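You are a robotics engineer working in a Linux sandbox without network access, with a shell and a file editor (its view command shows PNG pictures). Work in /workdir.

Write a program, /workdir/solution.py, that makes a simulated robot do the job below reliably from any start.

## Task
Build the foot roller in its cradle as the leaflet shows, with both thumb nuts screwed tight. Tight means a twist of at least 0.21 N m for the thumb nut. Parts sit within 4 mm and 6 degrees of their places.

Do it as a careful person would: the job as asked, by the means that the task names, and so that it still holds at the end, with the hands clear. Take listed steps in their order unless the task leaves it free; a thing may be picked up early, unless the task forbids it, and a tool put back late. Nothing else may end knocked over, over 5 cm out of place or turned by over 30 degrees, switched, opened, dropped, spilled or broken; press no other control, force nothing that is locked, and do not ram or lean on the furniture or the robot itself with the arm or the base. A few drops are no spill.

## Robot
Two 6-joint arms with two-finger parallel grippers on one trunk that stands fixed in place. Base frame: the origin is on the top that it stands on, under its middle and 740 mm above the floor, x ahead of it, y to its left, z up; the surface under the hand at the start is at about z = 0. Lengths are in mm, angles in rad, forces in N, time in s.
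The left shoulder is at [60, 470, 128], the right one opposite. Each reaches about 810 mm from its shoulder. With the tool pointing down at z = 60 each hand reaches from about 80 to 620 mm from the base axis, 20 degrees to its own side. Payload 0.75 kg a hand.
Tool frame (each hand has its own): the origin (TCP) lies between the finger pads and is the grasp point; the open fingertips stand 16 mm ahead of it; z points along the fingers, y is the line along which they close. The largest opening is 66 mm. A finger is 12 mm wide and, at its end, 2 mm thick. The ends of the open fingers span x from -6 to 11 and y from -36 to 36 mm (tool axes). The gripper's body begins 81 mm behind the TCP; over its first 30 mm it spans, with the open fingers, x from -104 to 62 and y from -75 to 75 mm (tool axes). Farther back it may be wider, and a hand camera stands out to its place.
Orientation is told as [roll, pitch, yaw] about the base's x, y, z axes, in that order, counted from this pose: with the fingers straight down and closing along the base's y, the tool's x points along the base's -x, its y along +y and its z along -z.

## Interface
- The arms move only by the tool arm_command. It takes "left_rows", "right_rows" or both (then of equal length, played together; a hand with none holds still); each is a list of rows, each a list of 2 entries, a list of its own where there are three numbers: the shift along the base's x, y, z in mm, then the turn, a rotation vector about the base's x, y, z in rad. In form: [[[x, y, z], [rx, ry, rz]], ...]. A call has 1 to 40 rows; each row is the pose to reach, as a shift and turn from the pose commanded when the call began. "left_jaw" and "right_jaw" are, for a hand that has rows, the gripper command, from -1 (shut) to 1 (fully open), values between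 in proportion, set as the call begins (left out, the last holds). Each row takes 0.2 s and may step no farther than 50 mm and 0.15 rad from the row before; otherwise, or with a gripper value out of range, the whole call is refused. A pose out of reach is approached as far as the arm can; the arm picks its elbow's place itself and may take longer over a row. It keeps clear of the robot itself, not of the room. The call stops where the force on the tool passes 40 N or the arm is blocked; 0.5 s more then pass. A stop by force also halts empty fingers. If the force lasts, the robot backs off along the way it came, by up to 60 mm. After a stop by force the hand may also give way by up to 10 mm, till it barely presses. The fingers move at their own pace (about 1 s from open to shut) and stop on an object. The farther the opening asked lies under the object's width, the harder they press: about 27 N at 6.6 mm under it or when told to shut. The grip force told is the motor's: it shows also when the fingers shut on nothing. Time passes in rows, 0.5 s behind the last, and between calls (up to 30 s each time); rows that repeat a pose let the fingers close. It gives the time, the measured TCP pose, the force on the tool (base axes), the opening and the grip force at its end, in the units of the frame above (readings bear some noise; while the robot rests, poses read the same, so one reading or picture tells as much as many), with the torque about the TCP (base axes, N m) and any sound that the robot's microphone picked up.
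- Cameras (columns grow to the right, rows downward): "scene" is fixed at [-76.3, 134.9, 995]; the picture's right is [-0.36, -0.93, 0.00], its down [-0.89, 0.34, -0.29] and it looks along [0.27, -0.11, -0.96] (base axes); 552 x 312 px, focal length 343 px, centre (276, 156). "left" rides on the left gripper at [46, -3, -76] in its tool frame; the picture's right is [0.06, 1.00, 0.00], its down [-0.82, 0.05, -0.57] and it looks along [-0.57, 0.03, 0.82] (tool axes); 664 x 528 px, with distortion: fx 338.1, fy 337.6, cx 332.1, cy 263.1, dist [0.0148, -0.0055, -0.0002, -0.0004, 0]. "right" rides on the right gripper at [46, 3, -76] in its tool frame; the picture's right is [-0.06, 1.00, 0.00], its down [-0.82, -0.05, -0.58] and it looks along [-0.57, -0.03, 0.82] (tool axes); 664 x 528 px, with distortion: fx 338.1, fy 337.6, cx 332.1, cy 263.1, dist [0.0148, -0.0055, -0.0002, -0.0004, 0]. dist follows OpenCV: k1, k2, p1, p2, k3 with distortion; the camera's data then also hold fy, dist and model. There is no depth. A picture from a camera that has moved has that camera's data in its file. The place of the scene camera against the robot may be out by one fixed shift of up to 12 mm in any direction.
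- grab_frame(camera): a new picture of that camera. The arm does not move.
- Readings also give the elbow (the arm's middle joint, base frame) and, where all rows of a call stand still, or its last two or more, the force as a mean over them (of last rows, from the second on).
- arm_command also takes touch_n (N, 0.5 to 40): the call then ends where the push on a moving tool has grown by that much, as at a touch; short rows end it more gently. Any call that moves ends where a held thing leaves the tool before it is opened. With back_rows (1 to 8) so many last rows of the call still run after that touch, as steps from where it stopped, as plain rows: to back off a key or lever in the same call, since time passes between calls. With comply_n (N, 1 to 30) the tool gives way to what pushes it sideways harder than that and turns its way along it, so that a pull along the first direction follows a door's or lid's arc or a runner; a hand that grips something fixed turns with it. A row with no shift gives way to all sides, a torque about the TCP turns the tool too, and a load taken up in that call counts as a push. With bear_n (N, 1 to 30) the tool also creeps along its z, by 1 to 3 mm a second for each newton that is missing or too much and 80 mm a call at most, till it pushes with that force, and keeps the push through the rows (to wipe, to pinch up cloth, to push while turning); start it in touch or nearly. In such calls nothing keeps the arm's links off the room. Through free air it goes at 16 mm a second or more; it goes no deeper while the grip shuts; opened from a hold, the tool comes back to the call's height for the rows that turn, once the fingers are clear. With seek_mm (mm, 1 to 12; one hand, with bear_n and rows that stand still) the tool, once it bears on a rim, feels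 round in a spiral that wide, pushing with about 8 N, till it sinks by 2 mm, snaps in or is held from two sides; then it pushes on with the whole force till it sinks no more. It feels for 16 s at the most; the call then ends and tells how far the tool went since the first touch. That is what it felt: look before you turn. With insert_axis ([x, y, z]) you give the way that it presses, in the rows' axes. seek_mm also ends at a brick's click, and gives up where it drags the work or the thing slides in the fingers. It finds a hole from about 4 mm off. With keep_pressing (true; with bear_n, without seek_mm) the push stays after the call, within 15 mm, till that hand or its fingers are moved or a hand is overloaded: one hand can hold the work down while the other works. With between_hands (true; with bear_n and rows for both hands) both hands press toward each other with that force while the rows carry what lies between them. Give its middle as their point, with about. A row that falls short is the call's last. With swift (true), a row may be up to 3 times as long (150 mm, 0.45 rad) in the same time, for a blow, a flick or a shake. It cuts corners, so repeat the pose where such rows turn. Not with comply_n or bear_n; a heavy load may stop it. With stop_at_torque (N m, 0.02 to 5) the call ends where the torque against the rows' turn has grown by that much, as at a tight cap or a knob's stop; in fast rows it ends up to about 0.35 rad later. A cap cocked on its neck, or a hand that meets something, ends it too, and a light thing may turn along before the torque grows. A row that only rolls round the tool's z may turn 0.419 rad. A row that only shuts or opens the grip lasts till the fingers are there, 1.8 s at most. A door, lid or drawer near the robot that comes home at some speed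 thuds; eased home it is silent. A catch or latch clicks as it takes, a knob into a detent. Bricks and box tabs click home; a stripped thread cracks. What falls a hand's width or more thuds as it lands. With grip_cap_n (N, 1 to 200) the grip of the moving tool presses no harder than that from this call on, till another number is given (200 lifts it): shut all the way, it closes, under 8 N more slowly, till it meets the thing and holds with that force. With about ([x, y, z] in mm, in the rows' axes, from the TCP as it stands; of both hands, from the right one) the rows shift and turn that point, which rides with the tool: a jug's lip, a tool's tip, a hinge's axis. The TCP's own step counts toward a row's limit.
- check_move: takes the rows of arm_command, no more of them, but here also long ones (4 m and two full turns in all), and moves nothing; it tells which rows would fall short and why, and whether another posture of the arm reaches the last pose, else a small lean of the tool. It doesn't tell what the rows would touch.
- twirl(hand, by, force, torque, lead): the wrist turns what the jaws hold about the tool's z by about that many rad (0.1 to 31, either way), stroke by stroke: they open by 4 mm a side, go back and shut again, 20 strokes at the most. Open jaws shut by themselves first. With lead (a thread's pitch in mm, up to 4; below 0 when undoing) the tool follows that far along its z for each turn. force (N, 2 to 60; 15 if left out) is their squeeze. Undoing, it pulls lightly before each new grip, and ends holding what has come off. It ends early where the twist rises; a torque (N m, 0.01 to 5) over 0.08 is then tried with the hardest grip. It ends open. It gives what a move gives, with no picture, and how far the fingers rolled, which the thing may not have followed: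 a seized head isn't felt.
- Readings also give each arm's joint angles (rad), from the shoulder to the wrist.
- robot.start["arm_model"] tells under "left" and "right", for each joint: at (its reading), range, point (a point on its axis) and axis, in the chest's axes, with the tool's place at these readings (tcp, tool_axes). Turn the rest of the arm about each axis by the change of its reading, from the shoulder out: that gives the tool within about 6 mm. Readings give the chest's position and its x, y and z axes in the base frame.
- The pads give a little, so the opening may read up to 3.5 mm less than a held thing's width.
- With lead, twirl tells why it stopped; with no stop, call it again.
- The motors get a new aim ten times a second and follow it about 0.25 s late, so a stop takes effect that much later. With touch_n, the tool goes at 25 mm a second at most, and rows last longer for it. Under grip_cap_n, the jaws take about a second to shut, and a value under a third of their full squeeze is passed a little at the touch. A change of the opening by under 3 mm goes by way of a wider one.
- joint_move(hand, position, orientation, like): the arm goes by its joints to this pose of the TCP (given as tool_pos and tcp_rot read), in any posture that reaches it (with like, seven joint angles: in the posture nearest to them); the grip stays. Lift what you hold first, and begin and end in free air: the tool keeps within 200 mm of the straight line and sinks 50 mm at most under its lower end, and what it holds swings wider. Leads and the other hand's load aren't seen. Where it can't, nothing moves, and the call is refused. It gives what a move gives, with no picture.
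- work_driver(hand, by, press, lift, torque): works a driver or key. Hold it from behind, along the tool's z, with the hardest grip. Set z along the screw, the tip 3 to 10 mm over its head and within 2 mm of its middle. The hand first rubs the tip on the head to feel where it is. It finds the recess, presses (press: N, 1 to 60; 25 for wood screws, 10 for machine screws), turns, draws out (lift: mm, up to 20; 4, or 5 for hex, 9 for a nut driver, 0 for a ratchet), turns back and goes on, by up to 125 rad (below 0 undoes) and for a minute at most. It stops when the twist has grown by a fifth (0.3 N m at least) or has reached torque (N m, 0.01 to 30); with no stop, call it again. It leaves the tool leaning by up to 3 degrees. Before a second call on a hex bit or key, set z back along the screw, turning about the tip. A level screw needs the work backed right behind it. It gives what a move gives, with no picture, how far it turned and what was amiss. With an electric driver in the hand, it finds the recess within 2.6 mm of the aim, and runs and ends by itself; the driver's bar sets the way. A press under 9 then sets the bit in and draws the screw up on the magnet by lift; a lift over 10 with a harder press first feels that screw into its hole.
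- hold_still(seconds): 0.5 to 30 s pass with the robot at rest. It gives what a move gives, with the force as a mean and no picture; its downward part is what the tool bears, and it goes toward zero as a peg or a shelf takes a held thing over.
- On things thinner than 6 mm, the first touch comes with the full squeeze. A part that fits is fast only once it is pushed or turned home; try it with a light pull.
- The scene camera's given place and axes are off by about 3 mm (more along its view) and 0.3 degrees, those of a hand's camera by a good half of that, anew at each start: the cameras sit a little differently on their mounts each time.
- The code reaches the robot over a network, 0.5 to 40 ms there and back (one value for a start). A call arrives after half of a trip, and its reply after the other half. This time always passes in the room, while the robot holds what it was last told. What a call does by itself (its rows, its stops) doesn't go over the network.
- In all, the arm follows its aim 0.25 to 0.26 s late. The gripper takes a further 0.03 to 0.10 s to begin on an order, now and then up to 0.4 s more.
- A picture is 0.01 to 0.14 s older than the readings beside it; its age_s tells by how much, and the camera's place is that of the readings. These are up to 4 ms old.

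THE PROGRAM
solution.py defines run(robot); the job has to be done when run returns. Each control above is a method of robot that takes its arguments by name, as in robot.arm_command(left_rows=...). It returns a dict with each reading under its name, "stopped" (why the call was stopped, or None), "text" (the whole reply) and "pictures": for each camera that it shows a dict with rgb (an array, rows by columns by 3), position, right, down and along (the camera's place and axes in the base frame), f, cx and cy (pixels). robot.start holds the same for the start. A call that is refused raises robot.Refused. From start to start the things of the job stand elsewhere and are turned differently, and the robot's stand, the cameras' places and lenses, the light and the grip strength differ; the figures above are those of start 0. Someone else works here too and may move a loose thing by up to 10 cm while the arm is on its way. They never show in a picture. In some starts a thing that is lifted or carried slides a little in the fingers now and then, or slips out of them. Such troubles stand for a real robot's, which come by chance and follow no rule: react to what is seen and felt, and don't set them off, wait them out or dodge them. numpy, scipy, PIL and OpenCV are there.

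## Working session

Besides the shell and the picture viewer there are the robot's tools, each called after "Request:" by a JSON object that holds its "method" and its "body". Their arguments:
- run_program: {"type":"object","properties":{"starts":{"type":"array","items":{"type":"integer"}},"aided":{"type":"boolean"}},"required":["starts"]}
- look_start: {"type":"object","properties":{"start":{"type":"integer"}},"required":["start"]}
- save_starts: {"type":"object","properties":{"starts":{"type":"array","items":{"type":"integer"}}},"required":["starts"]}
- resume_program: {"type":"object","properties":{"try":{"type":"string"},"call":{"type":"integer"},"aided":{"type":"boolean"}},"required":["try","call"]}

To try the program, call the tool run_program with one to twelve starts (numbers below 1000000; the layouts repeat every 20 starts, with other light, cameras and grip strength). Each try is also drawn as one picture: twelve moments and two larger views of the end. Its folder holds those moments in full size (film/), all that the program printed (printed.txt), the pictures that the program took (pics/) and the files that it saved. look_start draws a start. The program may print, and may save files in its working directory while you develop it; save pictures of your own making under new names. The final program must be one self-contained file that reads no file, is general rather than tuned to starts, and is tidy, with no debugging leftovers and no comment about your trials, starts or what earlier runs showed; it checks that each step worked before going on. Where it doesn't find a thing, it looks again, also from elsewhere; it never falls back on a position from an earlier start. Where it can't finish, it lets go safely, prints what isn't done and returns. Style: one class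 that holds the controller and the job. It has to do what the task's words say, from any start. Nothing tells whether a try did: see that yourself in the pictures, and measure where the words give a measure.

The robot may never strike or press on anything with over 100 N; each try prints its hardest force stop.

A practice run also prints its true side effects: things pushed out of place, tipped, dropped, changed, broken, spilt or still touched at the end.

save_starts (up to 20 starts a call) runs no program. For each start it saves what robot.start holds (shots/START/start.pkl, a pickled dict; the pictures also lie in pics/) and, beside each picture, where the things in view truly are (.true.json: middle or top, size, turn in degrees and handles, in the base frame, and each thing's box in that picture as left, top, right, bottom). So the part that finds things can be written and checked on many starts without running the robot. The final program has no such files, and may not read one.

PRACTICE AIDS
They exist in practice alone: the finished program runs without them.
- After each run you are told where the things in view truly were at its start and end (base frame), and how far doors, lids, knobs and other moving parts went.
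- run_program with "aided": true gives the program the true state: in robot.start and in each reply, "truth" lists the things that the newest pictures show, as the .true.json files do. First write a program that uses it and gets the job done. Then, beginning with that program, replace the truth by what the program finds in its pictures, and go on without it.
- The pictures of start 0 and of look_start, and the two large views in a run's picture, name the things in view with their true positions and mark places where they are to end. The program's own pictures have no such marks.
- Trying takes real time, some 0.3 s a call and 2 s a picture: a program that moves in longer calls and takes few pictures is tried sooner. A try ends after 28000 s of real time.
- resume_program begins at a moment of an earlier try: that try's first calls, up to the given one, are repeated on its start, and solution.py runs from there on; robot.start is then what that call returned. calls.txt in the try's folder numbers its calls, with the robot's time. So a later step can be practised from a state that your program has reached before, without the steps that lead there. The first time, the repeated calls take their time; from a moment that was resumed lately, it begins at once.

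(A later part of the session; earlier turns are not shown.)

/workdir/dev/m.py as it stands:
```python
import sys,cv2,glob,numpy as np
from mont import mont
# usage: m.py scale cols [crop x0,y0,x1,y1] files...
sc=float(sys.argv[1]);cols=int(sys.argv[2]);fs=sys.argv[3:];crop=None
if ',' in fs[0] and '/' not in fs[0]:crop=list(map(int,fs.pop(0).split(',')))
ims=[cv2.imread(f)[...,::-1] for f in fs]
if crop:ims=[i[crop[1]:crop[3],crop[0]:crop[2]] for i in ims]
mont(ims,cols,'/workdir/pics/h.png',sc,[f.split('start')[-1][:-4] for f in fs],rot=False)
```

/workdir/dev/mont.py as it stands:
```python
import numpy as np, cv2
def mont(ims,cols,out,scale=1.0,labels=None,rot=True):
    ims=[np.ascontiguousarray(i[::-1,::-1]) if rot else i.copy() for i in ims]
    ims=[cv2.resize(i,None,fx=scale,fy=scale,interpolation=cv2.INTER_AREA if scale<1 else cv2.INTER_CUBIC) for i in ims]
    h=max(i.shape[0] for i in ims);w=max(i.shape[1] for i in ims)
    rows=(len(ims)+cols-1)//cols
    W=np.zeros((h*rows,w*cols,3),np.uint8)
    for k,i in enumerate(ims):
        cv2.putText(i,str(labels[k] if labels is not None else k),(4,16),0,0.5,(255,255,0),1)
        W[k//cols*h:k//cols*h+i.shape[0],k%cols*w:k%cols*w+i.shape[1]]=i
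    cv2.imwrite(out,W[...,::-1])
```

Request:
{"method": "run_program", "body": {"starts": [0,1,2,3,4,5,6,7,8,9,10,11], "aided": true}}

```text
start 0: the program ran to its end; ended at 151 s after 164 calls; force stops 0; side effects: none; picture: runs/008_start0/film.png
truly, at the start (base frame, mm): upper cheek middle [390.0, -213.0, 7.0], turned 97.0 degrees; axle middle [409.0, 277.0, 69.0], turned -88.0 degrees; axle middle [410.0, 232.0, 69.0], turned -88.0 degrees; axle middle [411.0, 187.0, 69.0], turned -88.0 degrees; ribbed roller middle [135.0, 80.0, 25.0], turned -159.0 degrees; ribbed roller middle [287.0, 241.0, 25.0], turned 100.0 degrees; ribbed roller middle [205.0, 318.0, 25.0], turned -134.0 degrees; ribbed roller middle [391.0, 67.0, 25.0], turned 2.0 degrees; fluted bead middle [300.0, -217.0, 16.0], turned -37.0 degrees; fluted bead middle [412.0, -70.0, 16.0], turned 108.0 degrees; fluted bead middle [181.0, -60.0, 16.0], turned -124.0 degrees; thumb nut middle [104.0, -233.0, 11.0], turned 43.0 degrees; thumb nut middle [231.0, -322.0, 11.0], turned 63.0 degrees; roller frame middle [280.0, 30.0, 81.0], turned -90.0 degrees; axle holder middle [410.0, 232.0, 18.0], turned -88.0 degrees; roller leaflet middle [568.0, 62.0, 133.0], turned -90.0 degrees
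truly, at the end (base frame, mm): upper cheek middle [390.0, -213.0, 7.0], turned 97.0 degrees; axle middle [409.0, 277.0, 69.0], turned -88.0 degrees; axle middle [410.0, 232.0, 69.0], turned -88.0 degrees; axle middle [411.0, 187.0, 69.0], turned -88.0 degrees; ribbed roller middle [135.0, 80.0, 25.0], turned -159.0 degrees; ribbed roller middle [287.0, 241.0, 25.0], turned 100.0 degrees; ribbed roller middle [205.0, 318.0, 25.0], turned -134.0 degrees; ribbed roller middle [391.0, 67.0, 25.0], turned 2.0 degrees; fluted bead middle [300.0, -217.0, 16.0], turned -37.0 degrees; fluted bead middle [412.0, -70.0, 16.0], turned 108.0 degrees; fluted bead middle [181.0, -60.0, 16.0], turned -124.0 degrees; thumb nut middle [104.0, -233.0, 11.0], turned 43.0 degrees; thumb nut middle [231.0, -322.0, 11.0], turned 63.0 degrees; roller frame middle [280.0, 30.0, 81.0], turned -90.0 degrees; axle holder middle [410.0, 232.0, 18.0], turned -88.0 degrees; roller leaflet middle [568.0, 62.0, 133.0], turned -90.0 degrees

start 1: the program ran to its end; ended at 246 s after 294 calls; force stops 0; side effects: none; picture: runs/008_start1/film.png
truly, at the start (base frame, mm): upper cheek middle [125.0, -188.0, 7.0], turned -47.0 degrees; axle middle [386.0, 313.0, 69.0], turned -97.0 degrees; axle middle [380.0, 268.0, 69.0], turned -97.0 degrees; axle middle [374.0, 223.0, 69.0], turned -97.0 degrees; ribbed roller middle [147.0, 68.0, 25.0], turned -152.0 degrees; ribbed roller middle [163.0, 336.0, 25.0], turned 127.0 degrees; ribbed roller middle [228.0, 212.0, 25.0], turned 42.0 degrees; ribbed roller middle [352.0, 386.0, 25.0], turned 67.0 degrees; fluted bead middle [336.0, -362.0, 16.0], turned -61.0 degrees; fluted bead middle [530.0, -228.0, 16.0], turned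 86.0 degrees; fluted bead middle [267.0, -382.0, 16.0], turned 121.0 degrees; thumb nut middle [411.0, -82.0, 11.0], turned -140.0 degrees; thumb nut middle [395.0, -150.0, 11.0], turned -105.0 degrees; roller frame middle [280.0, 30.0, 81.0], turned -90.0 degrees; axle holder middle [380.0, 268.0, 18.0], turned -97.0 degrees; roller leaflet middle [556.0, 28.0, 133.0], turned -90.0 degrees
truly, at the end (base frame, mm): upper cheek middle [125.0, -188.0, 7.0], turned -47.0 degrees; axle middle [386.0, 313.0, 69.0], turned -97.0 degrees; axle middle [380.0, 268.0, 69.0], turned -97.0 degrees; axle middle [374.0, 223.0, 69.0], turned -97.0 degrees; ribbed roller middle [147.0, 68.0, 25.0], turned -152.0 degrees; ribbed roller middle [163.0, 336.0, 25.0], turned 127.0 degrees; ribbed roller middle [228.0, 212.0, 25.0], turned 42.0 degrees; ribbed roller middle [352.0, 386.0, 25.0], turned 67.0 degrees; fluted bead middle [336.0, -362.0, 16.0], turned -61.0 degrees; fluted bead middle [530.0, -228.0, 16.0], turned 86.0 degrees; fluted bead middle [267.0, -382.0, 16.0], turned 121.0 degrees; thumb nut middle [411.0, -82.0, 11.0], turned -140.0 degrees; thumb nut middle [395.0, -150.0, 11.0], turned -105.0 degrees; roller frame middle [280.0, 30.0, 81.0], turned -90.0 degrees; axle holder middle [380.0, 268.0, 18.0], turned -97.0 degrees; roller leaflet middle [556.0, 28.0, 133.0], turned -90.0 degrees

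start 2: the program ran to its end; ended at 148 s after 164 calls; force stops 0; side effects: none; picture: runs/008_start2/film.png
truly, at the start (base frame, mm): upper cheek middle [445.0, -357.0, 7.0], turned 74.0 degrees; axle middle [449.0, 269.0, 69.0], turned -88.0 degrees; axle middle [451.0, 224.0, 69.0], turned -88.0 degrees; axle middle [453.0, 179.0, 69.0], turned -88.0 degrees; ribbed roller middle [458.0, 372.0, 25.0], turned 63.0 degrees; ribbed roller middle [184.0, 202.0, 25.0], turned 115.0 degrees; ribbed roller middle [603.0, 248.0, 25.0], turned -69.0 degrees; ribbed roller middle [320.0, 218.0, 25.0], turned 156.0 degrees; fluted bead middle [154.0, -208.0, 16.0], turned -160.0 degrees; fluted bead middle [204.0, -44.0, 16.0], turned -160.0 degrees; fluted bead middle [459.0, -111.0, 16.0], turned -150.0 degrees; thumb nut middle [310.0, -334.0, 11.0], turned -123.0 degrees; thumb nut middle [436.0, -8.0, 11.0], turned 126.0 degrees; roller frame middle [330.0, -20.0, 81.0], turned -90.0 degrees; axle holder middle [451.0, 224.0, 18.0], turned -88.0 degrees; roller leaflet middle [615.0, -62.0, 133.0], turned -92.0 degrees
truly, at the end (base frame, mm): upper cheek middle [445.0, -357.0, 7.0], turned 74.0 degrees; axle middle [449.0, 269.0, 69.0], turned -88.0 degrees; axle middle [451.0, 224.0, 69.0], turned -88.0 degrees; axle middle [453.0, 179.0, 69.0], turned -88.0 degrees; ribbed roller middle [458.0, 372.0, 25.0], turned 63.0 degrees; ribbed roller middle [184.0, 202.0, 25.0], turned 115.0 degrees; ribbed roller middle [603.0, 248.0, 25.0], turned -69.0 degrees; ribbed roller middle [320.0, 218.0, 25.0], turned 156.0 degrees; fluted bead middle [154.0, -208.0, 16.0], turned -160.0 degrees; fluted bead middle [204.0, -44.0, 16.0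], turned -160.0 degrees; fluted bead middle [459.0, -111.0, 16.0], turned -150.0 degrees; thumb nut middle [310.0, -334.0, 11.0], turned -123.0 degrees; thumb nut middle [436.0, -8.0, 11.0], turned 126.0 degrees; roller frame middle [330.0, -20.0, 81.0], turned -90.0 degrees; axle holder middle [451.0, 224.0, 18.0], turned -88.0 degrees; roller leaflet middle [615.0, -62.0, 133.0], turned -92.0 degrees

start 3: the program ran to its end; ended at 221 s after 226 calls; force stops 0; side effects: none; picture: runs/008_start3/film.png
truly, at the start (base frame, mm): upper cheek middle [314.0, -298.0, 7.0], turned -87.0 degrees; axle middle [257.0, 224.0, 69.0], turned -108.0 degrees; axle middle [243.0, 181.0, 69.0], turned -108.0 degrees; axle middle [229.0, 138.0, 69.0], turned -108.0 degrees; ribbed roller middle [266.0, 23.0, 25.0], turned 90.0 degrees; ribbed roller middle [98.0, 106.0, 25.0], turned -99.0 degrees; ribbed roller middle [26.0, 249.0, 25.0], turned 84.0 degrees; ribbed roller middle [147.0, 234.0, 25.0], turned 55.0 degrees; fluted bead middle [287.0, -94.0, 16.0], turned 160.0 degrees; fluted bead middle [227.0, -372.0, 16.0], turned 150.0 degrees; fluted bead middle [234.0, -269.0, 16.0], turned 98.0 degrees; thumb nut middle [167.0, -303.0, 11.0], turned -23.0 degrees; thumb nut middle [226.0, -491.0, 11.0], turned -75.0 degrees; axle holder middle [243.0, 181.0, 18.0], turned -108.0 degrees; large dark block middle [197.0, 754.0, 10.0], turned -100.0 degrees; roller leaflet middle [463.0, -69.0, 133.0], turned -89.0 degrees
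truly, at the end (base frame, mm): upper cheek middle [314.0, -298.0, 7.0], turned -87.0 degrees; axle middle [257.0, 224.0, 69.0], turned -108.0 degrees; axle middle [243.0, 181.0, 69.0], turned -108.0 degrees; axle middle [229.0, 138.0, 69.0], turned -108.0 degrees; ribbed roller middle [266.0, 23.0, 25.0], turned 90.0 degrees; ribbed roller middle [98.0, 106.0, 25.0], turned -99.0 degrees; ribbed roller middle [26.0, 249.0, 25.0], turned 84.0 degrees; ribbed roller middle [147.0, 234.0, 25.0], turned 55.0 degrees; fluted bead middle [287.0, -94.0, 16.0], turned 160.0 degrees; fluted bead middle [227.0, -372.0, 16.0], turned 150.0 degrees; fluted bead middle [234.0, -269.0, 16.0], turned 98.0 degrees; thumb nut middle [167.0, -303.0, 11.0], turned -23.0 degrees; thumb nut middle [226.0, -491.0, 11.0], turned -75.0 degrees; axle holder middle [243.0, 181.0, 18.0], turned -108.0 degrees; roller frame middle [180.0, -70.0, 81.0], turned -90.0 degrees; roller leaflet middle [463.0, -69.0, 133.0], turned -89.0 degrees

start 4: the program ran to its end; ended at 202 s after 253 calls; force stops 0; side effects: none; picture: runs/008_start4/film.png
truly, at the start (base frame, mm): upper cheek middle [381.0, -119.0, 7.0], turned -78.0 degrees; axle middle [386.0, 376.0, 69.0], turned -122.0 degrees; axle middle [362.0, 338.0, 69.0], turned -122.0 degrees; axle middle [338.0, 300.0, 69.0], turned -122.0 degrees; ribbed roller middle [235.0, 419.0, 25.0], turned -30.0 degrees; ribbed roller middle [90.0, 265.0, 25.0], turned 173.0 degrees; ribbed roller middle [191.0, 187.0, 25.0], turned -171.0 degrees; ribbed roller middle [513.0, 395.0, 25.0], turned -74.0 degrees; fluted bead middle [201.0, 6.0, 16.0], turned -19.0 degrees; fluted bead middle [289.0, -208.0, 16.0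], turned -118.0 degrees; fluted bead middle [254.0, -139.0, 16.0], turned 162.0 degrees; thumb nut middle [120.0, 130.0, 11.0], turned 9.0 degrees; thumb nut middle [286.0, -359.0, 11.0], turned -106.0 degrees; roller frame middle [280.0, 30.0, 81.0], turned -90.0 degrees; roller leaflet middle [541.0, -50.0, 133.0], turned -90.0 degrees; axle holder middle [362.0, 338.0, 18.0], turned -122.0 degrees
truly, at the end (base frame, mm): upper cheek middle [381.0, -119.0, 7.0], turned -78.0 degrees; axle middle [386.0, 376.0, 69.0], turned -122.0 degrees; axle middle [362.0, 338.0, 69.0], turned -122.0 degrees; axle middle [338.0, 300.0, 69.0], turned -122.0 degrees; ribbed roller middle [235.0, 419.0, 25.0], turned -30.0 degrees; ribbed roller middle [90.0, 265.0, 25.0], turned 173.0 degrees; ribbed roller middle [191.0, 187.0, 25.0], turned -171.0 degrees; ribbed roller middle [513.0, 395.0, 25.0], turned -74.0 degrees; fluted bead middle [201.0, 6.0, 16.0], turned -19.0 degrees; fluted bead middle [289.0, -208.0, 16.0], turned -118.0 degrees; fluted bead middle [254.0, -139.0, 16.0], turned 162.0 degrees; thumb nut middle [120.0, 130.0, 11.0], turned 9.0 degrees; thumb nut middle [286.0, -359.0, 11.0], turned -106.0 degrees; roller frame middle [280.0, 30.0, 81.0], turned -90.0 degrees; roller leaflet middle [541.0, -50.0, 133.0], turned -90.0 degrees; axle holder middle [362.0, 338.0, 18.0], turned -122.0 degrees

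start 5: the program ran to its end; ended at 357 s after 227 calls; force stops 0; side effects: none; picture: runs/008_start5/film.png
truly, at the start (base frame, mm): upper cheek middle [416.0, -297.0, 7.0], turned -167.0 degrees; axle middle [410.0, 311.0, 69.0], turned -96.0 degrees; axle middle [405.0, 266.0, 69.0], turned -96.0 degrees; axle middle [401.0, 221.0, 69.0], turned -96.0 degrees; ribbed roller middle [370.0, 109.0, 25.0], turned -180.0 degrees; ribbed roller middle [157.0, 220.0, 25.0], turned 115.0 degrees; ribbed roller middle [328.0, 218.0, 25.0], turned -72.0 degrees; ribbed roller middle [290.0, 397.0, 25.0], turned -150.0 degrees; fluted bead middle [359.0, -137.0, 16.0], turned -62.0 degrees; fluted bead middle [407.0, 22.0, 16.0], turned -23.0 degrees; fluted bead middle [21.0, -179.0, 16.0], turned -34.0 degrees; thumb nut middle [172.0, -278.0, 11.0], turned -46.0 degrees; thumb nut middle [221.0, -216.0, 11.0], turned 0.0 degrees; roller frame middle [280.0, 30.0, 81.0], turned -90.0 degrees; axle holder middle [406.0, 266.0, 18.0], turned -96.0 degrees; roller leaflet middle [565.0, 59.0, 133.0], turned -87.0 degrees
truly, at the end (base frame, mm): upper cheek middle [416.0, -297.0, 7.0], turned -167.0 degrees; axle middle [410.0, 311.0, 69.0], turned -96.0 degrees; axle middle [405.0, 266.0, 69.0], turned -96.0 degrees; axle middle [401.0, 221.0, 69.0], turned -96.0 degrees; ribbed roller middle [370.0, 109.0, 25.0], turned -180.0 degrees; ribbed roller middle [157.0, 220.0, 25.0], turned 115.0 degrees; ribbed roller middle [328.0, 218.0, 25.0], turned -72.0 degrees; ribbed roller middle [290.0, 397.0, 25.0], turned -150.0 degrees; fluted bead middle [359.0, -137.0, 16.0], turned -62.0 degrees; fluted bead middle [407.0, 22.0, 16.0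], turned -23.0 degrees; fluted bead middle [21.0, -179.0, 16.0], turned -34.0 degrees; thumb nut middle [172.0, -278.0, 11.0], turned -46.0 degrees; thumb nut middle [221.0, -216.0, 11.0], turned 0.0 degrees; roller frame middle [280.0, 30.0, 81.0], turned -90.0 degrees; axle holder middle [406.0, 266.0, 18.0], turned -96.0 degrees; roller leaflet middle [565.0, 59.0, 133.0], turned -87.0 degrees

start 6: the program ran to its end; ended at 112 s after 115 calls; force stops 0; side effects: none; picture: runs/008_start6/film.png
truly, at the start (base frame, mm): upper cheek middle [437.0, -430.0, 7.0], turned 31.0 degrees; axle middle [404.0, 297.0, 69.0], turned -80.0 degrees; axle middle [412.0, 253.0, 69.0], turned -80.0 degrees; axle middle [421.0, 208.0, 69.0], turned -80.0 degrees; ribbed roller middle [174.0, 101.0, 25.0], turned 146.0 degrees; ribbed roller middle [409.0, 128.0, 25.0], turned -162.0 degrees; ribbed roller middle [526.0, 343.0, 25.0], turned -106.0 degrees; ribbed roller middle [249.0, 281.0, 25.0], turned 26.0 degrees; fluted bead middle [443.0, -6.0, 16.0], turned -25.0 degrees; fluted bead middle [207.0, -401.0, 16.0], turned 133.0 degrees; fluted bead middle [433.0, -224.0, 16.0], turned 35.0 degrees; thumb nut middle [58.0, -110.0, 11.0], turned -136.0 degrees; thumb nut middle [314.0, -283.0, 11.0], turned -10.0 degrees; roller frame middle [330.0, -20.0, 81.0], turned -90.0 degrees; axle holder middle [412.0, 253.0, 18.0], turned -80.0 degrees; roller leaflet middle [603.0, -117.0, 133.0], turned -96.0 degrees
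truly, at the end (base frame, mm): upper cheek middle [437.0, -430.0, 7.0], turned 31.0 degrees; axle middle [404.0, 297.0, 69.0], turned -80.0 degrees; axle middle [412.0, 253.0, 69.0], turned -80.0 degrees; axle middle [421.0, 208.0, 69.0], turned -80.0 degrees; ribbed roller middle [174.0, 101.0, 25.0], turned 146.0 degrees; ribbed roller middle [409.0, 128.0, 25.0], turned -162.0 degrees; ribbed roller middle [526.0, 343.0, 25.0], turned -106.0 degrees; ribbed roller middle [249.0, 281.0, 25.0], turned 26.0 degrees; fluted bead middle [443.0, -6.0, 16.0], turned -25.0 degrees; fluted bead middle [207.0, -401.0, 16.0], turned 133.0 degrees; fluted bead middle [433.0, -224.0, 16.0], turned 35.0 degrees; thumb nut middle [58.0, -110.0, 11.0], turned -136.0 degrees; thumb nut middle [314.0, -283.0, 11.0], turned -10.0 degrees; roller frame middle [330.0, -20.0, 81.0], turned -90.0 degrees; axle holder middle [412.0, 253.0, 18.0], turned -80.0 degrees; roller leaflet middle [603.0, -117.0, 133.0], turned -96.0 degrees

start 7: the program ran to its end; ended at 162 s after 176 calls; force stops 0; side effects: none; picture: runs/008_start7/film.png
truly, at the start (base frame, mm): upper cheek middle [393.0, -199.0, 7.0], turned -109.0 degrees; axle middle [370.0, 323.0, 69.0], turned -113.0 degrees; axle middle [353.0, 281.0, 69.0], turned -113.0 degrees; axle middle [335.0, 240.0, 69.0], turned -113.0 degrees; ribbed roller middle [175.0, 109.0, 25.0], turned -89.0 degrees; ribbed roller middle [230.0, 299.0, 25.0], turned 120.0 degrees; ribbed roller middle [397.0, 70.0, 25.0], turned -129.0 degrees; fluted bead middle [292.0, -166.0, 16.0], turned -89.0 degrees; fluted bead middle [187.0, -235.0, 16.0], turned 64.0 degrees; fluted bead middle [262.0, -369.0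, 16.0], turned 79.0 degrees; thumb nut middle [175.0, -355.0, 11.0], turned 81.0 degrees; thumb nut middle [187.0, -134.0, 11.0], turned 51.0 degrees; roller frame middle [280.0, 30.0, 81.0], turned -90.0 degrees; axle holder middle [353.0, 282.0, 18.0], turned -113.0 degrees; roller leaflet middle [566.0, 16.0, 133.0], turned -88.0 degrees
truly, at the end (base frame, mm): upper cheek middle [393.0, -199.0, 7.0], turned -109.0 degrees; axle middle [370.0, 323.0, 69.0], turned -113.0 degrees; axle middle [353.0, 281.0, 69.0], turned -113.0 degrees; axle middle [335.0, 240.0, 69.0], turned -113.0 degrees; ribbed roller middle [175.0, 109.0, 25.0], turned -89.0 degrees; ribbed roller middle [463.0, 320.0, 25.0], turned 133.0 degrees; ribbed roller middle [230.0, 299.0, 25.0], turned 120.0 degrees; ribbed roller middle [397.0, 70.0, 25.0], turned -129.0 degrees; fluted bead middle [292.0, -166.0, 16.0], turned -89.0 degrees; fluted bead middle [187.0, -235.0, 16.0], turned 64.0 degrees; fluted bead middle [262.0, -369.0, 16.0], turned 79.0 degrees; thumb nut middle [175.0, -355.0, 11.0], turned 81.0 degrees; thumb nut middle [187.0, -134.0, 11.0], turned 51.0 degrees; roller frame middle [280.0, 30.0, 81.0], turned -90.0 degrees; axle holder middle [353.0, 282.0, 18.0], turned -113.0 degrees; roller leaflet middle [566.0, 16.0, 133.0], turned -88.0 degrees

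start 8: the program ran to its end; ended at 139 s after 152 calls; force stops 0; side effects: none; picture: runs/008_start8/film.png
truly, at the start (base frame, mm): upper cheek middle [382.0, -230.0, 7.0], turned 90.0 degrees; axle middle [387.0, 352.0, 69.0], turned -94.0 degrees; axle middle [384.0, 307.0, 69.0], turned -94.0 degrees; axle middle [381.0, 262.0, 69.0], turned -94.0 degrees; ribbed roller middle [375.0, 116.0, 25.0], turned 174.0 degrees; ribbed roller middle [256.0, 220.0, 25.0], turned -54.0 degrees; ribbed roller middle [263.0, 396.0, 25.0], turned 166.0 degrees; ribbed roller middle [102.0, 91.0, 25.0], turned -87.0 degrees; fluted bead middle [389.0, -26.0, 16.0], turned -9.0 degrees; fluted bead middle [217.0, -192.0, 16.0], turned 65.0 degrees; fluted bead middle [272.0, -324.0, 16.0], turned -108.0 degrees; thumb nut middle [499.0, -306.0, 11.0], turned -106.0 degrees; roller frame middle [280.0, 30.0, 81.0], turned -90.0 degrees; axle holder middle [384.0, 307.0, 18.0], turned -94.0 degrees; roller leaflet middle [567.0, 52.0, 133.0], turned -87.0 degrees
truly, at the end (base frame, mm): upper cheek middle [382.0, -230.0, 7.0], turned 90.0 degrees; axle middle [387.0, 352.0, 69.0], turned -94.0 degrees; axle middle [384.0, 307.0, 69.0], turned -94.0 degrees; axle middle [381.0, 262.0, 69.0], turned -94.0 degrees; ribbed roller middle [375.0, 116.0, 25.0], turned 174.0 degrees; ribbed roller middle [256.0, 220.0, 25.0], turned -54.0 degrees; ribbed roller middle [263.0, 396.0, 25.0], turned 166.0 degrees; ribbed roller middle [102.0, 91.0, 25.0], turned -87.0 degrees; fluted bead middle [389.0, -26.0, 16.0], turned -9.0 degrees; fluted bead middle [217.0, -192.0, 16.0], turned 65.0 degrees; fluted bead middle [272.0, -324.0, 16.0],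 turned -108.0 degrees; thumb nut middle [499.0, -306.0, 11.0], turned -106.0 degrees; thumb nut middle [155.0, -295.0, 11.0], turned 177.0 degrees; roller frame middle [280.0, 30.0, 81.0], turned -90.0 degrees; roller leaflet middle [567.0, 52.0, 133.0], turned -87.0 degrees; axle holder middle [384.0, 307.0, 18.0], turned -94.0 degrees

start 9: the program ran to its end; ended at 197 s after 189 calls; force stops 0; side effects: none; picture: runs/008_start9/film.png
truly, at the start (base frame, mm): upper cheek middle [393.0, -276.0, 7.0], turned -89.0 degrees; axle middle [378.0, 306.0, 69.0], turned -100.0 degrees; axle middle [370.0, 262.0, 69.0], turned -100.0 degrees; axle middle [362.0, 218.0, 69.0], turned -100.0 degrees; ribbed roller middle [142.0, 109.0, 25.0], turned 179.0 degrees; ribbed roller middle [257.0, 213.0, 25.0], turned -30.0 degrees; ribbed roller middle [391.0, 121.0, 25.0], turned 141.0 degrees; ribbed roller middle [195.0, 309.0, 25.0], turned -121.0 degrees; fluted bead middle [136.0, 25.0, 16.0], turned 81.0 degrees; fluted bead middle [213.0, -246.0, 16.0], turned -83.0 degrees; fluted bead middle [389.0, -61.0, 16.0], turned -113.0 degrees; thumb nut middle [14.0, -231.0, 11.0], turned -39.0 degrees; thumb nut middle [200.0, -188.0, 11.0], turned -68.0 degrees; roller frame middle [280.0, 30.0, 81.0], turned -90.0 degrees; axle holder middle [370.0, 262.0, 18.0], turned -100.0 degrees; roller leaflet middle [569.0, 30.0, 133.0], turned -90.0 degrees
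truly, at the end (base frame, mm): upper cheek middle [393.0, -276.0, 7.0], turned -89.0 degrees; axle middle [378.0, 306.0, 69.0], turned -100.0 degrees; axle middle [370.0, 262.0, 69.0], turned -100.0 degrees; axle middle [362.0, 218.0, 69.0], turned -100.0 degrees; ribbed roller middle [142.0, 109.0, 25.0], turned 179.0 degrees; ribbed roller middle [257.0, 213.0, 25.0], turned -30.0 degrees; ribbed roller middle [391.0, 121.0, 25.0], turned 141.0 degrees; ribbed roller middle [195.0, 309.0, 25.0], turned -121.0 degrees; fluted bead middle [136.0, 25.0, 16.0], turned 81.0 degrees; fluted bead middle [213.0, -246.0, 16.0], turned -83.0 degrees; fluted bead middle [389.0, -61.0, 16.0], turned -113.0 degrees; thumb nut middle [14.0, -231.0, 11.0], turned -39.0 degrees; thumb nut middle [200.0, -188.0, 11.0], turned -68.0 degrees; roller frame middle [280.0, 30.0, 81.0], turned -90.0 degrees; axle holder middle [370.0, 262.0, 18.0], turned -100.0 degrees; roller leaflet middle [569.0, 30.0, 133.0], turned -90.0 degrees

start 10: the program ran to its end; ended at 147 s after 173 calls; force stops 0; side effects: none; picture: runs/008_start10/film.png
truly, at the start (base frame, mm): upper cheek middle [472.0, -303.0, 7.0], turned 1.0 degrees; axle middle [358.0, 263.0, 69.0], turned -63.0 degrees; axle middle [379.0, 223.0, 69.0], turned -63.0 degrees; axle middle [399.0, 183.0, 69.0], turned -63.0 degrees; ribbed roller middle [313.0, 378.0, 25.0], turned -147.0 degrees; ribbed roller middle [208.0, 129.0, 25.0], turned -24.0 degrees; ribbed roller middle [483.0, 407.0, 25.0], turned -142.0 degrees; ribbed roller middle [409.0, 52.0, 25.0], turned 15.0 degrees; fluted bead middle [343.0, -219.0, 16.0], turned 105.0 degrees; fluted bead middle [470.0, -2.0, 16.0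], turned -179.0 degrees; thumb nut middle [232.0, -241.0, 11.0], turned 157.0 degrees; thumb nut middle [158.0, -28.0, 11.0], turned 143.0 degrees; roller frame middle [330.0, -20.0, 81.0], turned -90.0 degrees; axle holder middle [379.0, 223.0, 18.0], turned -63.0 degrees; roller leaflet middle [621.0, -15.0, 133.0], turned -90.0 degrees
truly, at the end (base frame, mm): upper cheek middle [472.0, -303.0, 7.0], turned 1.0 degrees; axle middle [358.0, 263.0, 69.0], turned -63.0 degrees; axle middle [379.0, 223.0, 69.0], turned -63.0 degrees; axle middle [399.0, 183.0, 69.0], turned -63.0 degrees; ribbed roller middle [313.0, 378.0, 25.0], turned -147.0 degrees; ribbed roller middle [208.0, 129.0, 25.0], turned -24.0 degrees; ribbed roller middle [483.0, 407.0, 25.0], turned -142.0 degrees; ribbed roller middle [409.0, 52.0, 25.0], turned 15.0 degrees; fluted bead middle [343.0, -219.0, 16.0], turned 105.0 degrees; fluted bead middle [252.0, -393.0, 16.0], turned 95.0 degrees; fluted bead middle [470.0, -2.0, 16.0], turned -179.0 degrees; thumb nut middle [232.0, -241.0, 11.0], turned 157.0 degrees; thumb nut middle [158.0, -28.0, 11.0], turned 143.0 degrees; roller frame middle [330.0, -20.0, 81.0], turned -90.0 degrees; axle holder middle [379.0, 223.0, 18.0], turned -63.0 degrees; roller leaflet middle [621.0, -15.0, 133.0], turned -90.0 degrees

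start 11: the program ran to its end; ended at 228 s after 154 calls; force stops 0; side effects: none; picture: runs/008_start11/film.png
truly, at the start (base frame, mm): upper cheek middle [390.0, -285.0, 7.0], turned -65.0 degrees; axle middle [415.0, 323.0, 69.0], turned -97.0 degrees; axle middle [410.0, 279.0, 69.0], turned -97.0 degrees; axle middle [405.0, 234.0, 69.0], turned -97.0 degrees; ribbed roller middle [207.0, 447.0, 25.0], turned 59.0 degrees; ribbed roller middle [353.0, -59.0, 25.0], turned 2.0 degrees; ribbed roller middle [423.0, 104.0, 25.0], turned 114.0 degrees; ribbed roller middle [356.0, 147.0, 25.0], turned -110.0 degrees; fluted bead middle [403.0, 42.0, 16.0], turned 5.0 degrees; fluted bead middle [76.0, -202.0, 16.0], turned -33.0 degrees; fluted bead middle [245.0, -304.0, 16.0], turned -65.0 degrees; thumb nut middle [206.0, 139.0, 11.0], turned 170.0 degrees; thumb nut middle [269.0, -198.0, 11.0], turned 53.0 degrees; roller frame middle [280.0, 30.0, 81.0], turned -90.0 degrees; roller leaflet middle [572.0, 42.0, 133.0], turned -89.0 degrees; axle holder middle [410.0, 279.0, 18.0], turned -97.0 degrees
truly, at the end (base frame, mm): upper cheek middle [390.0, -285.0, 7.0], turned -65.0 degrees; axle middle [415.0, 323.0, 69.0], turned -97.0 degrees; axle middle [410.0, 279.0, 69.0], turned -97.0 degrees; axle middle [405.0, 234.0, 69.0], turned -97.0 degrees; ribbed roller middle [207.0, 447.0, 25.0], turned 59.0 degrees; ribbed roller middle [353.0, -59.0, 25.0], turned 2.0 degrees; ribbed roller middle [423.0, 104.0, 25.0], turned 114.0 degrees; ribbed roller middle [356.0, 147.0, 25.0], turned -110.0 degrees; fluted bead middle [403.0, 42.0, 16.0], turned 5.0 degrees; fluted bead middle [76.0, -202.0, 16.0], turned -33.0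 degrees; fluted bead middle [245.0, -304.0, 16.0], turned -65.0 degrees; thumb nut middle [206.0, 139.0, 11.0], turned 170.0 degrees; thumb nut middle [269.0, -198.0, 11.0], turned 53.0 degrees; roller frame middle [280.0, 30.0, 81.0], turned -90.0 degrees; axle holder middle [410.0, 279.0, 18.0], turned -97.0 degrees; roller leaflet middle [572.0, 42.0, 133.0], turned -89.0 degrees
```

```bash
cd /workdir/runs; for s in 0 1 2 3 4 5 6 7 8 9 10 11; do tail -1 008_start$s/log.txt; done; cat 008_start1/log.txt
```

```text
[164 151] V 0 106 mean [ 6.89  0.42  1.32  4.4   5.65 -5.81] sd [6.24 0.23 0.71 1.34 1.58 1.38] p<1 0.44
[294 246] V 1 106 mean [14.06  0.52  1.39  4.59  4.17 -4.74] sd [6.25 0.3  0.64 1.09 1.25 1.4 ] p<1 0.28
[164 148] V 2 106 mean [ 6.83  0.41  1.59  4.91  4.33 -5.09] sd [5.62 0.25 1.12 1.23 2.12 1.32] p<1 0.50
[226 221] V 3 106 mean [10.33  0.44  1.22  5.41  5.29 -4.96] sd [6.05 0.18 0.62 1.5  1.59 1.46] p<1 0.44
[253 202] V 4 106 mean [11.83  0.39  1.12  3.99  3.78 -4.93] sd [5.79 0.21 0.6  1.2  1.15 1.21] p<1 0.50
[227 357] V 5 106 mean [10.39  0.41  1.06  5.11  4.73 -4.17] sd [6.42 0.24 0.42 1.12 1.5  1.07] p<1 0.50
[115 112] V 0 22 mean [ 4.17  0.37  1.2   4.4   5.14 -5.35] sd [4.45 0.12 0.63 1.18 1.3  1.29] p<1 0.50
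[176 162] V 1 22 mean [ 7.56  0.38  1.02  5.84  5.43 -2.92] sd [5.33 0.14 0.5  1.57 1.54 1.96] p<1 0.50
[152 138] V 2 22 mean [ 6.22  0.37  1.01  4.33  3.45 -5.72] sd [4.96 0.18 0.46 0.59 1.22 1.21] p<1 0.56
[189 197] V 3 22 mean [ 8.28  0.41  0.81  4.75  5.14 -5.67] sd [4.38 0.1  0.37 1.19 1.36 1.01] p<1 0.72
[173 147] V 4 22 mean [ 7.39  0.29  0.6   5.05  5.08 -4.81] sd [4.18 0.13 0.4  0.82 1.02 0.96] p<1 0.83
[154 228] V 5 22 mean [ 6.33  0.36  1.02  5.37  5.   -3.58] sd [3.59 0.09 0.51 1.54 1.93 1.93] p<1 0.61
[28 26] [23.    1.5   1.66  3.22  1.8  -7.04] [-1.28  1.05]
[32 30] [ 2.    0.46  1.26  3.05  3.51 -6.43] [-0.77  1.  ]
[44 40] [10.    0.42  1.45  6.6   5.4  -2.47] [-0.34  1.41]
[56 50] [10.    0.25  0.17  5.71  5.5  -4.63] [-0.15 -0.09]
[72 64] [14.    0.53  2.24  3.92  5.11 -4.86] [-0.15  2.23]
[97 84] [23.    0.83  1.66  4.42  3.81 -4.23] [-1.32  1.02]
[119 101] [19.    0.59  1.07  4.11  4.09 -4.17] [0.35 1.01]
[135 115] [14.    0.26  0.75  3.33  3.61 -3.85] [0.66 0.37]
[159 134] [22.    0.46  1.04  3.64  4.21 -2.43] [ 0.77 -0.7 ]
[173 146] [12.    0.23  1.55  5.22  3.82 -7.38] [-1.36 -0.75]
[189 159] [14.    0.45  2.38  4.83  5.81 -6.46] [ 0.78 -2.25]
[209 175] [18.    0.79  1.34  5.22  3.01 -4.55] [-0.62  1.19]
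[219 184] [ 7.    0.49  0.86  5.81  4.71 -3.13] [-0.53 -0.67]
[233 196] [12.    0.34  0.57  5.21  3.9  -4.73] [ 0.34 -0.45]
[238 201] [ 3.    0.4   2.64  3.73  1.11 -5.61] [ 1.8  -1.93]
[262 220] [22.    0.14  0.9   3.04  4.92 -5.42] [-0.17  0.88]
[275 231] [11.    0.43  2.11  5.61  5.21 -4.15] [-0.6   2.02]
[294 246] [17.    0.74  1.28  5.9   5.6  -3.74] [1.22 0.36]
[294 246] V 1 106 mean [14.06  0.52  1.39  4.59  4.17 -4.74] sd [6.25 0.3  0.64 1.09 1.25 1.4 ] p<1 0.28
```

```bash
cd /workdir/runs; python ../dev/m.py 1.5 2 480,460,940,1056 007_start{0,2}/v*close.jpg
```

```text
(no output)
```

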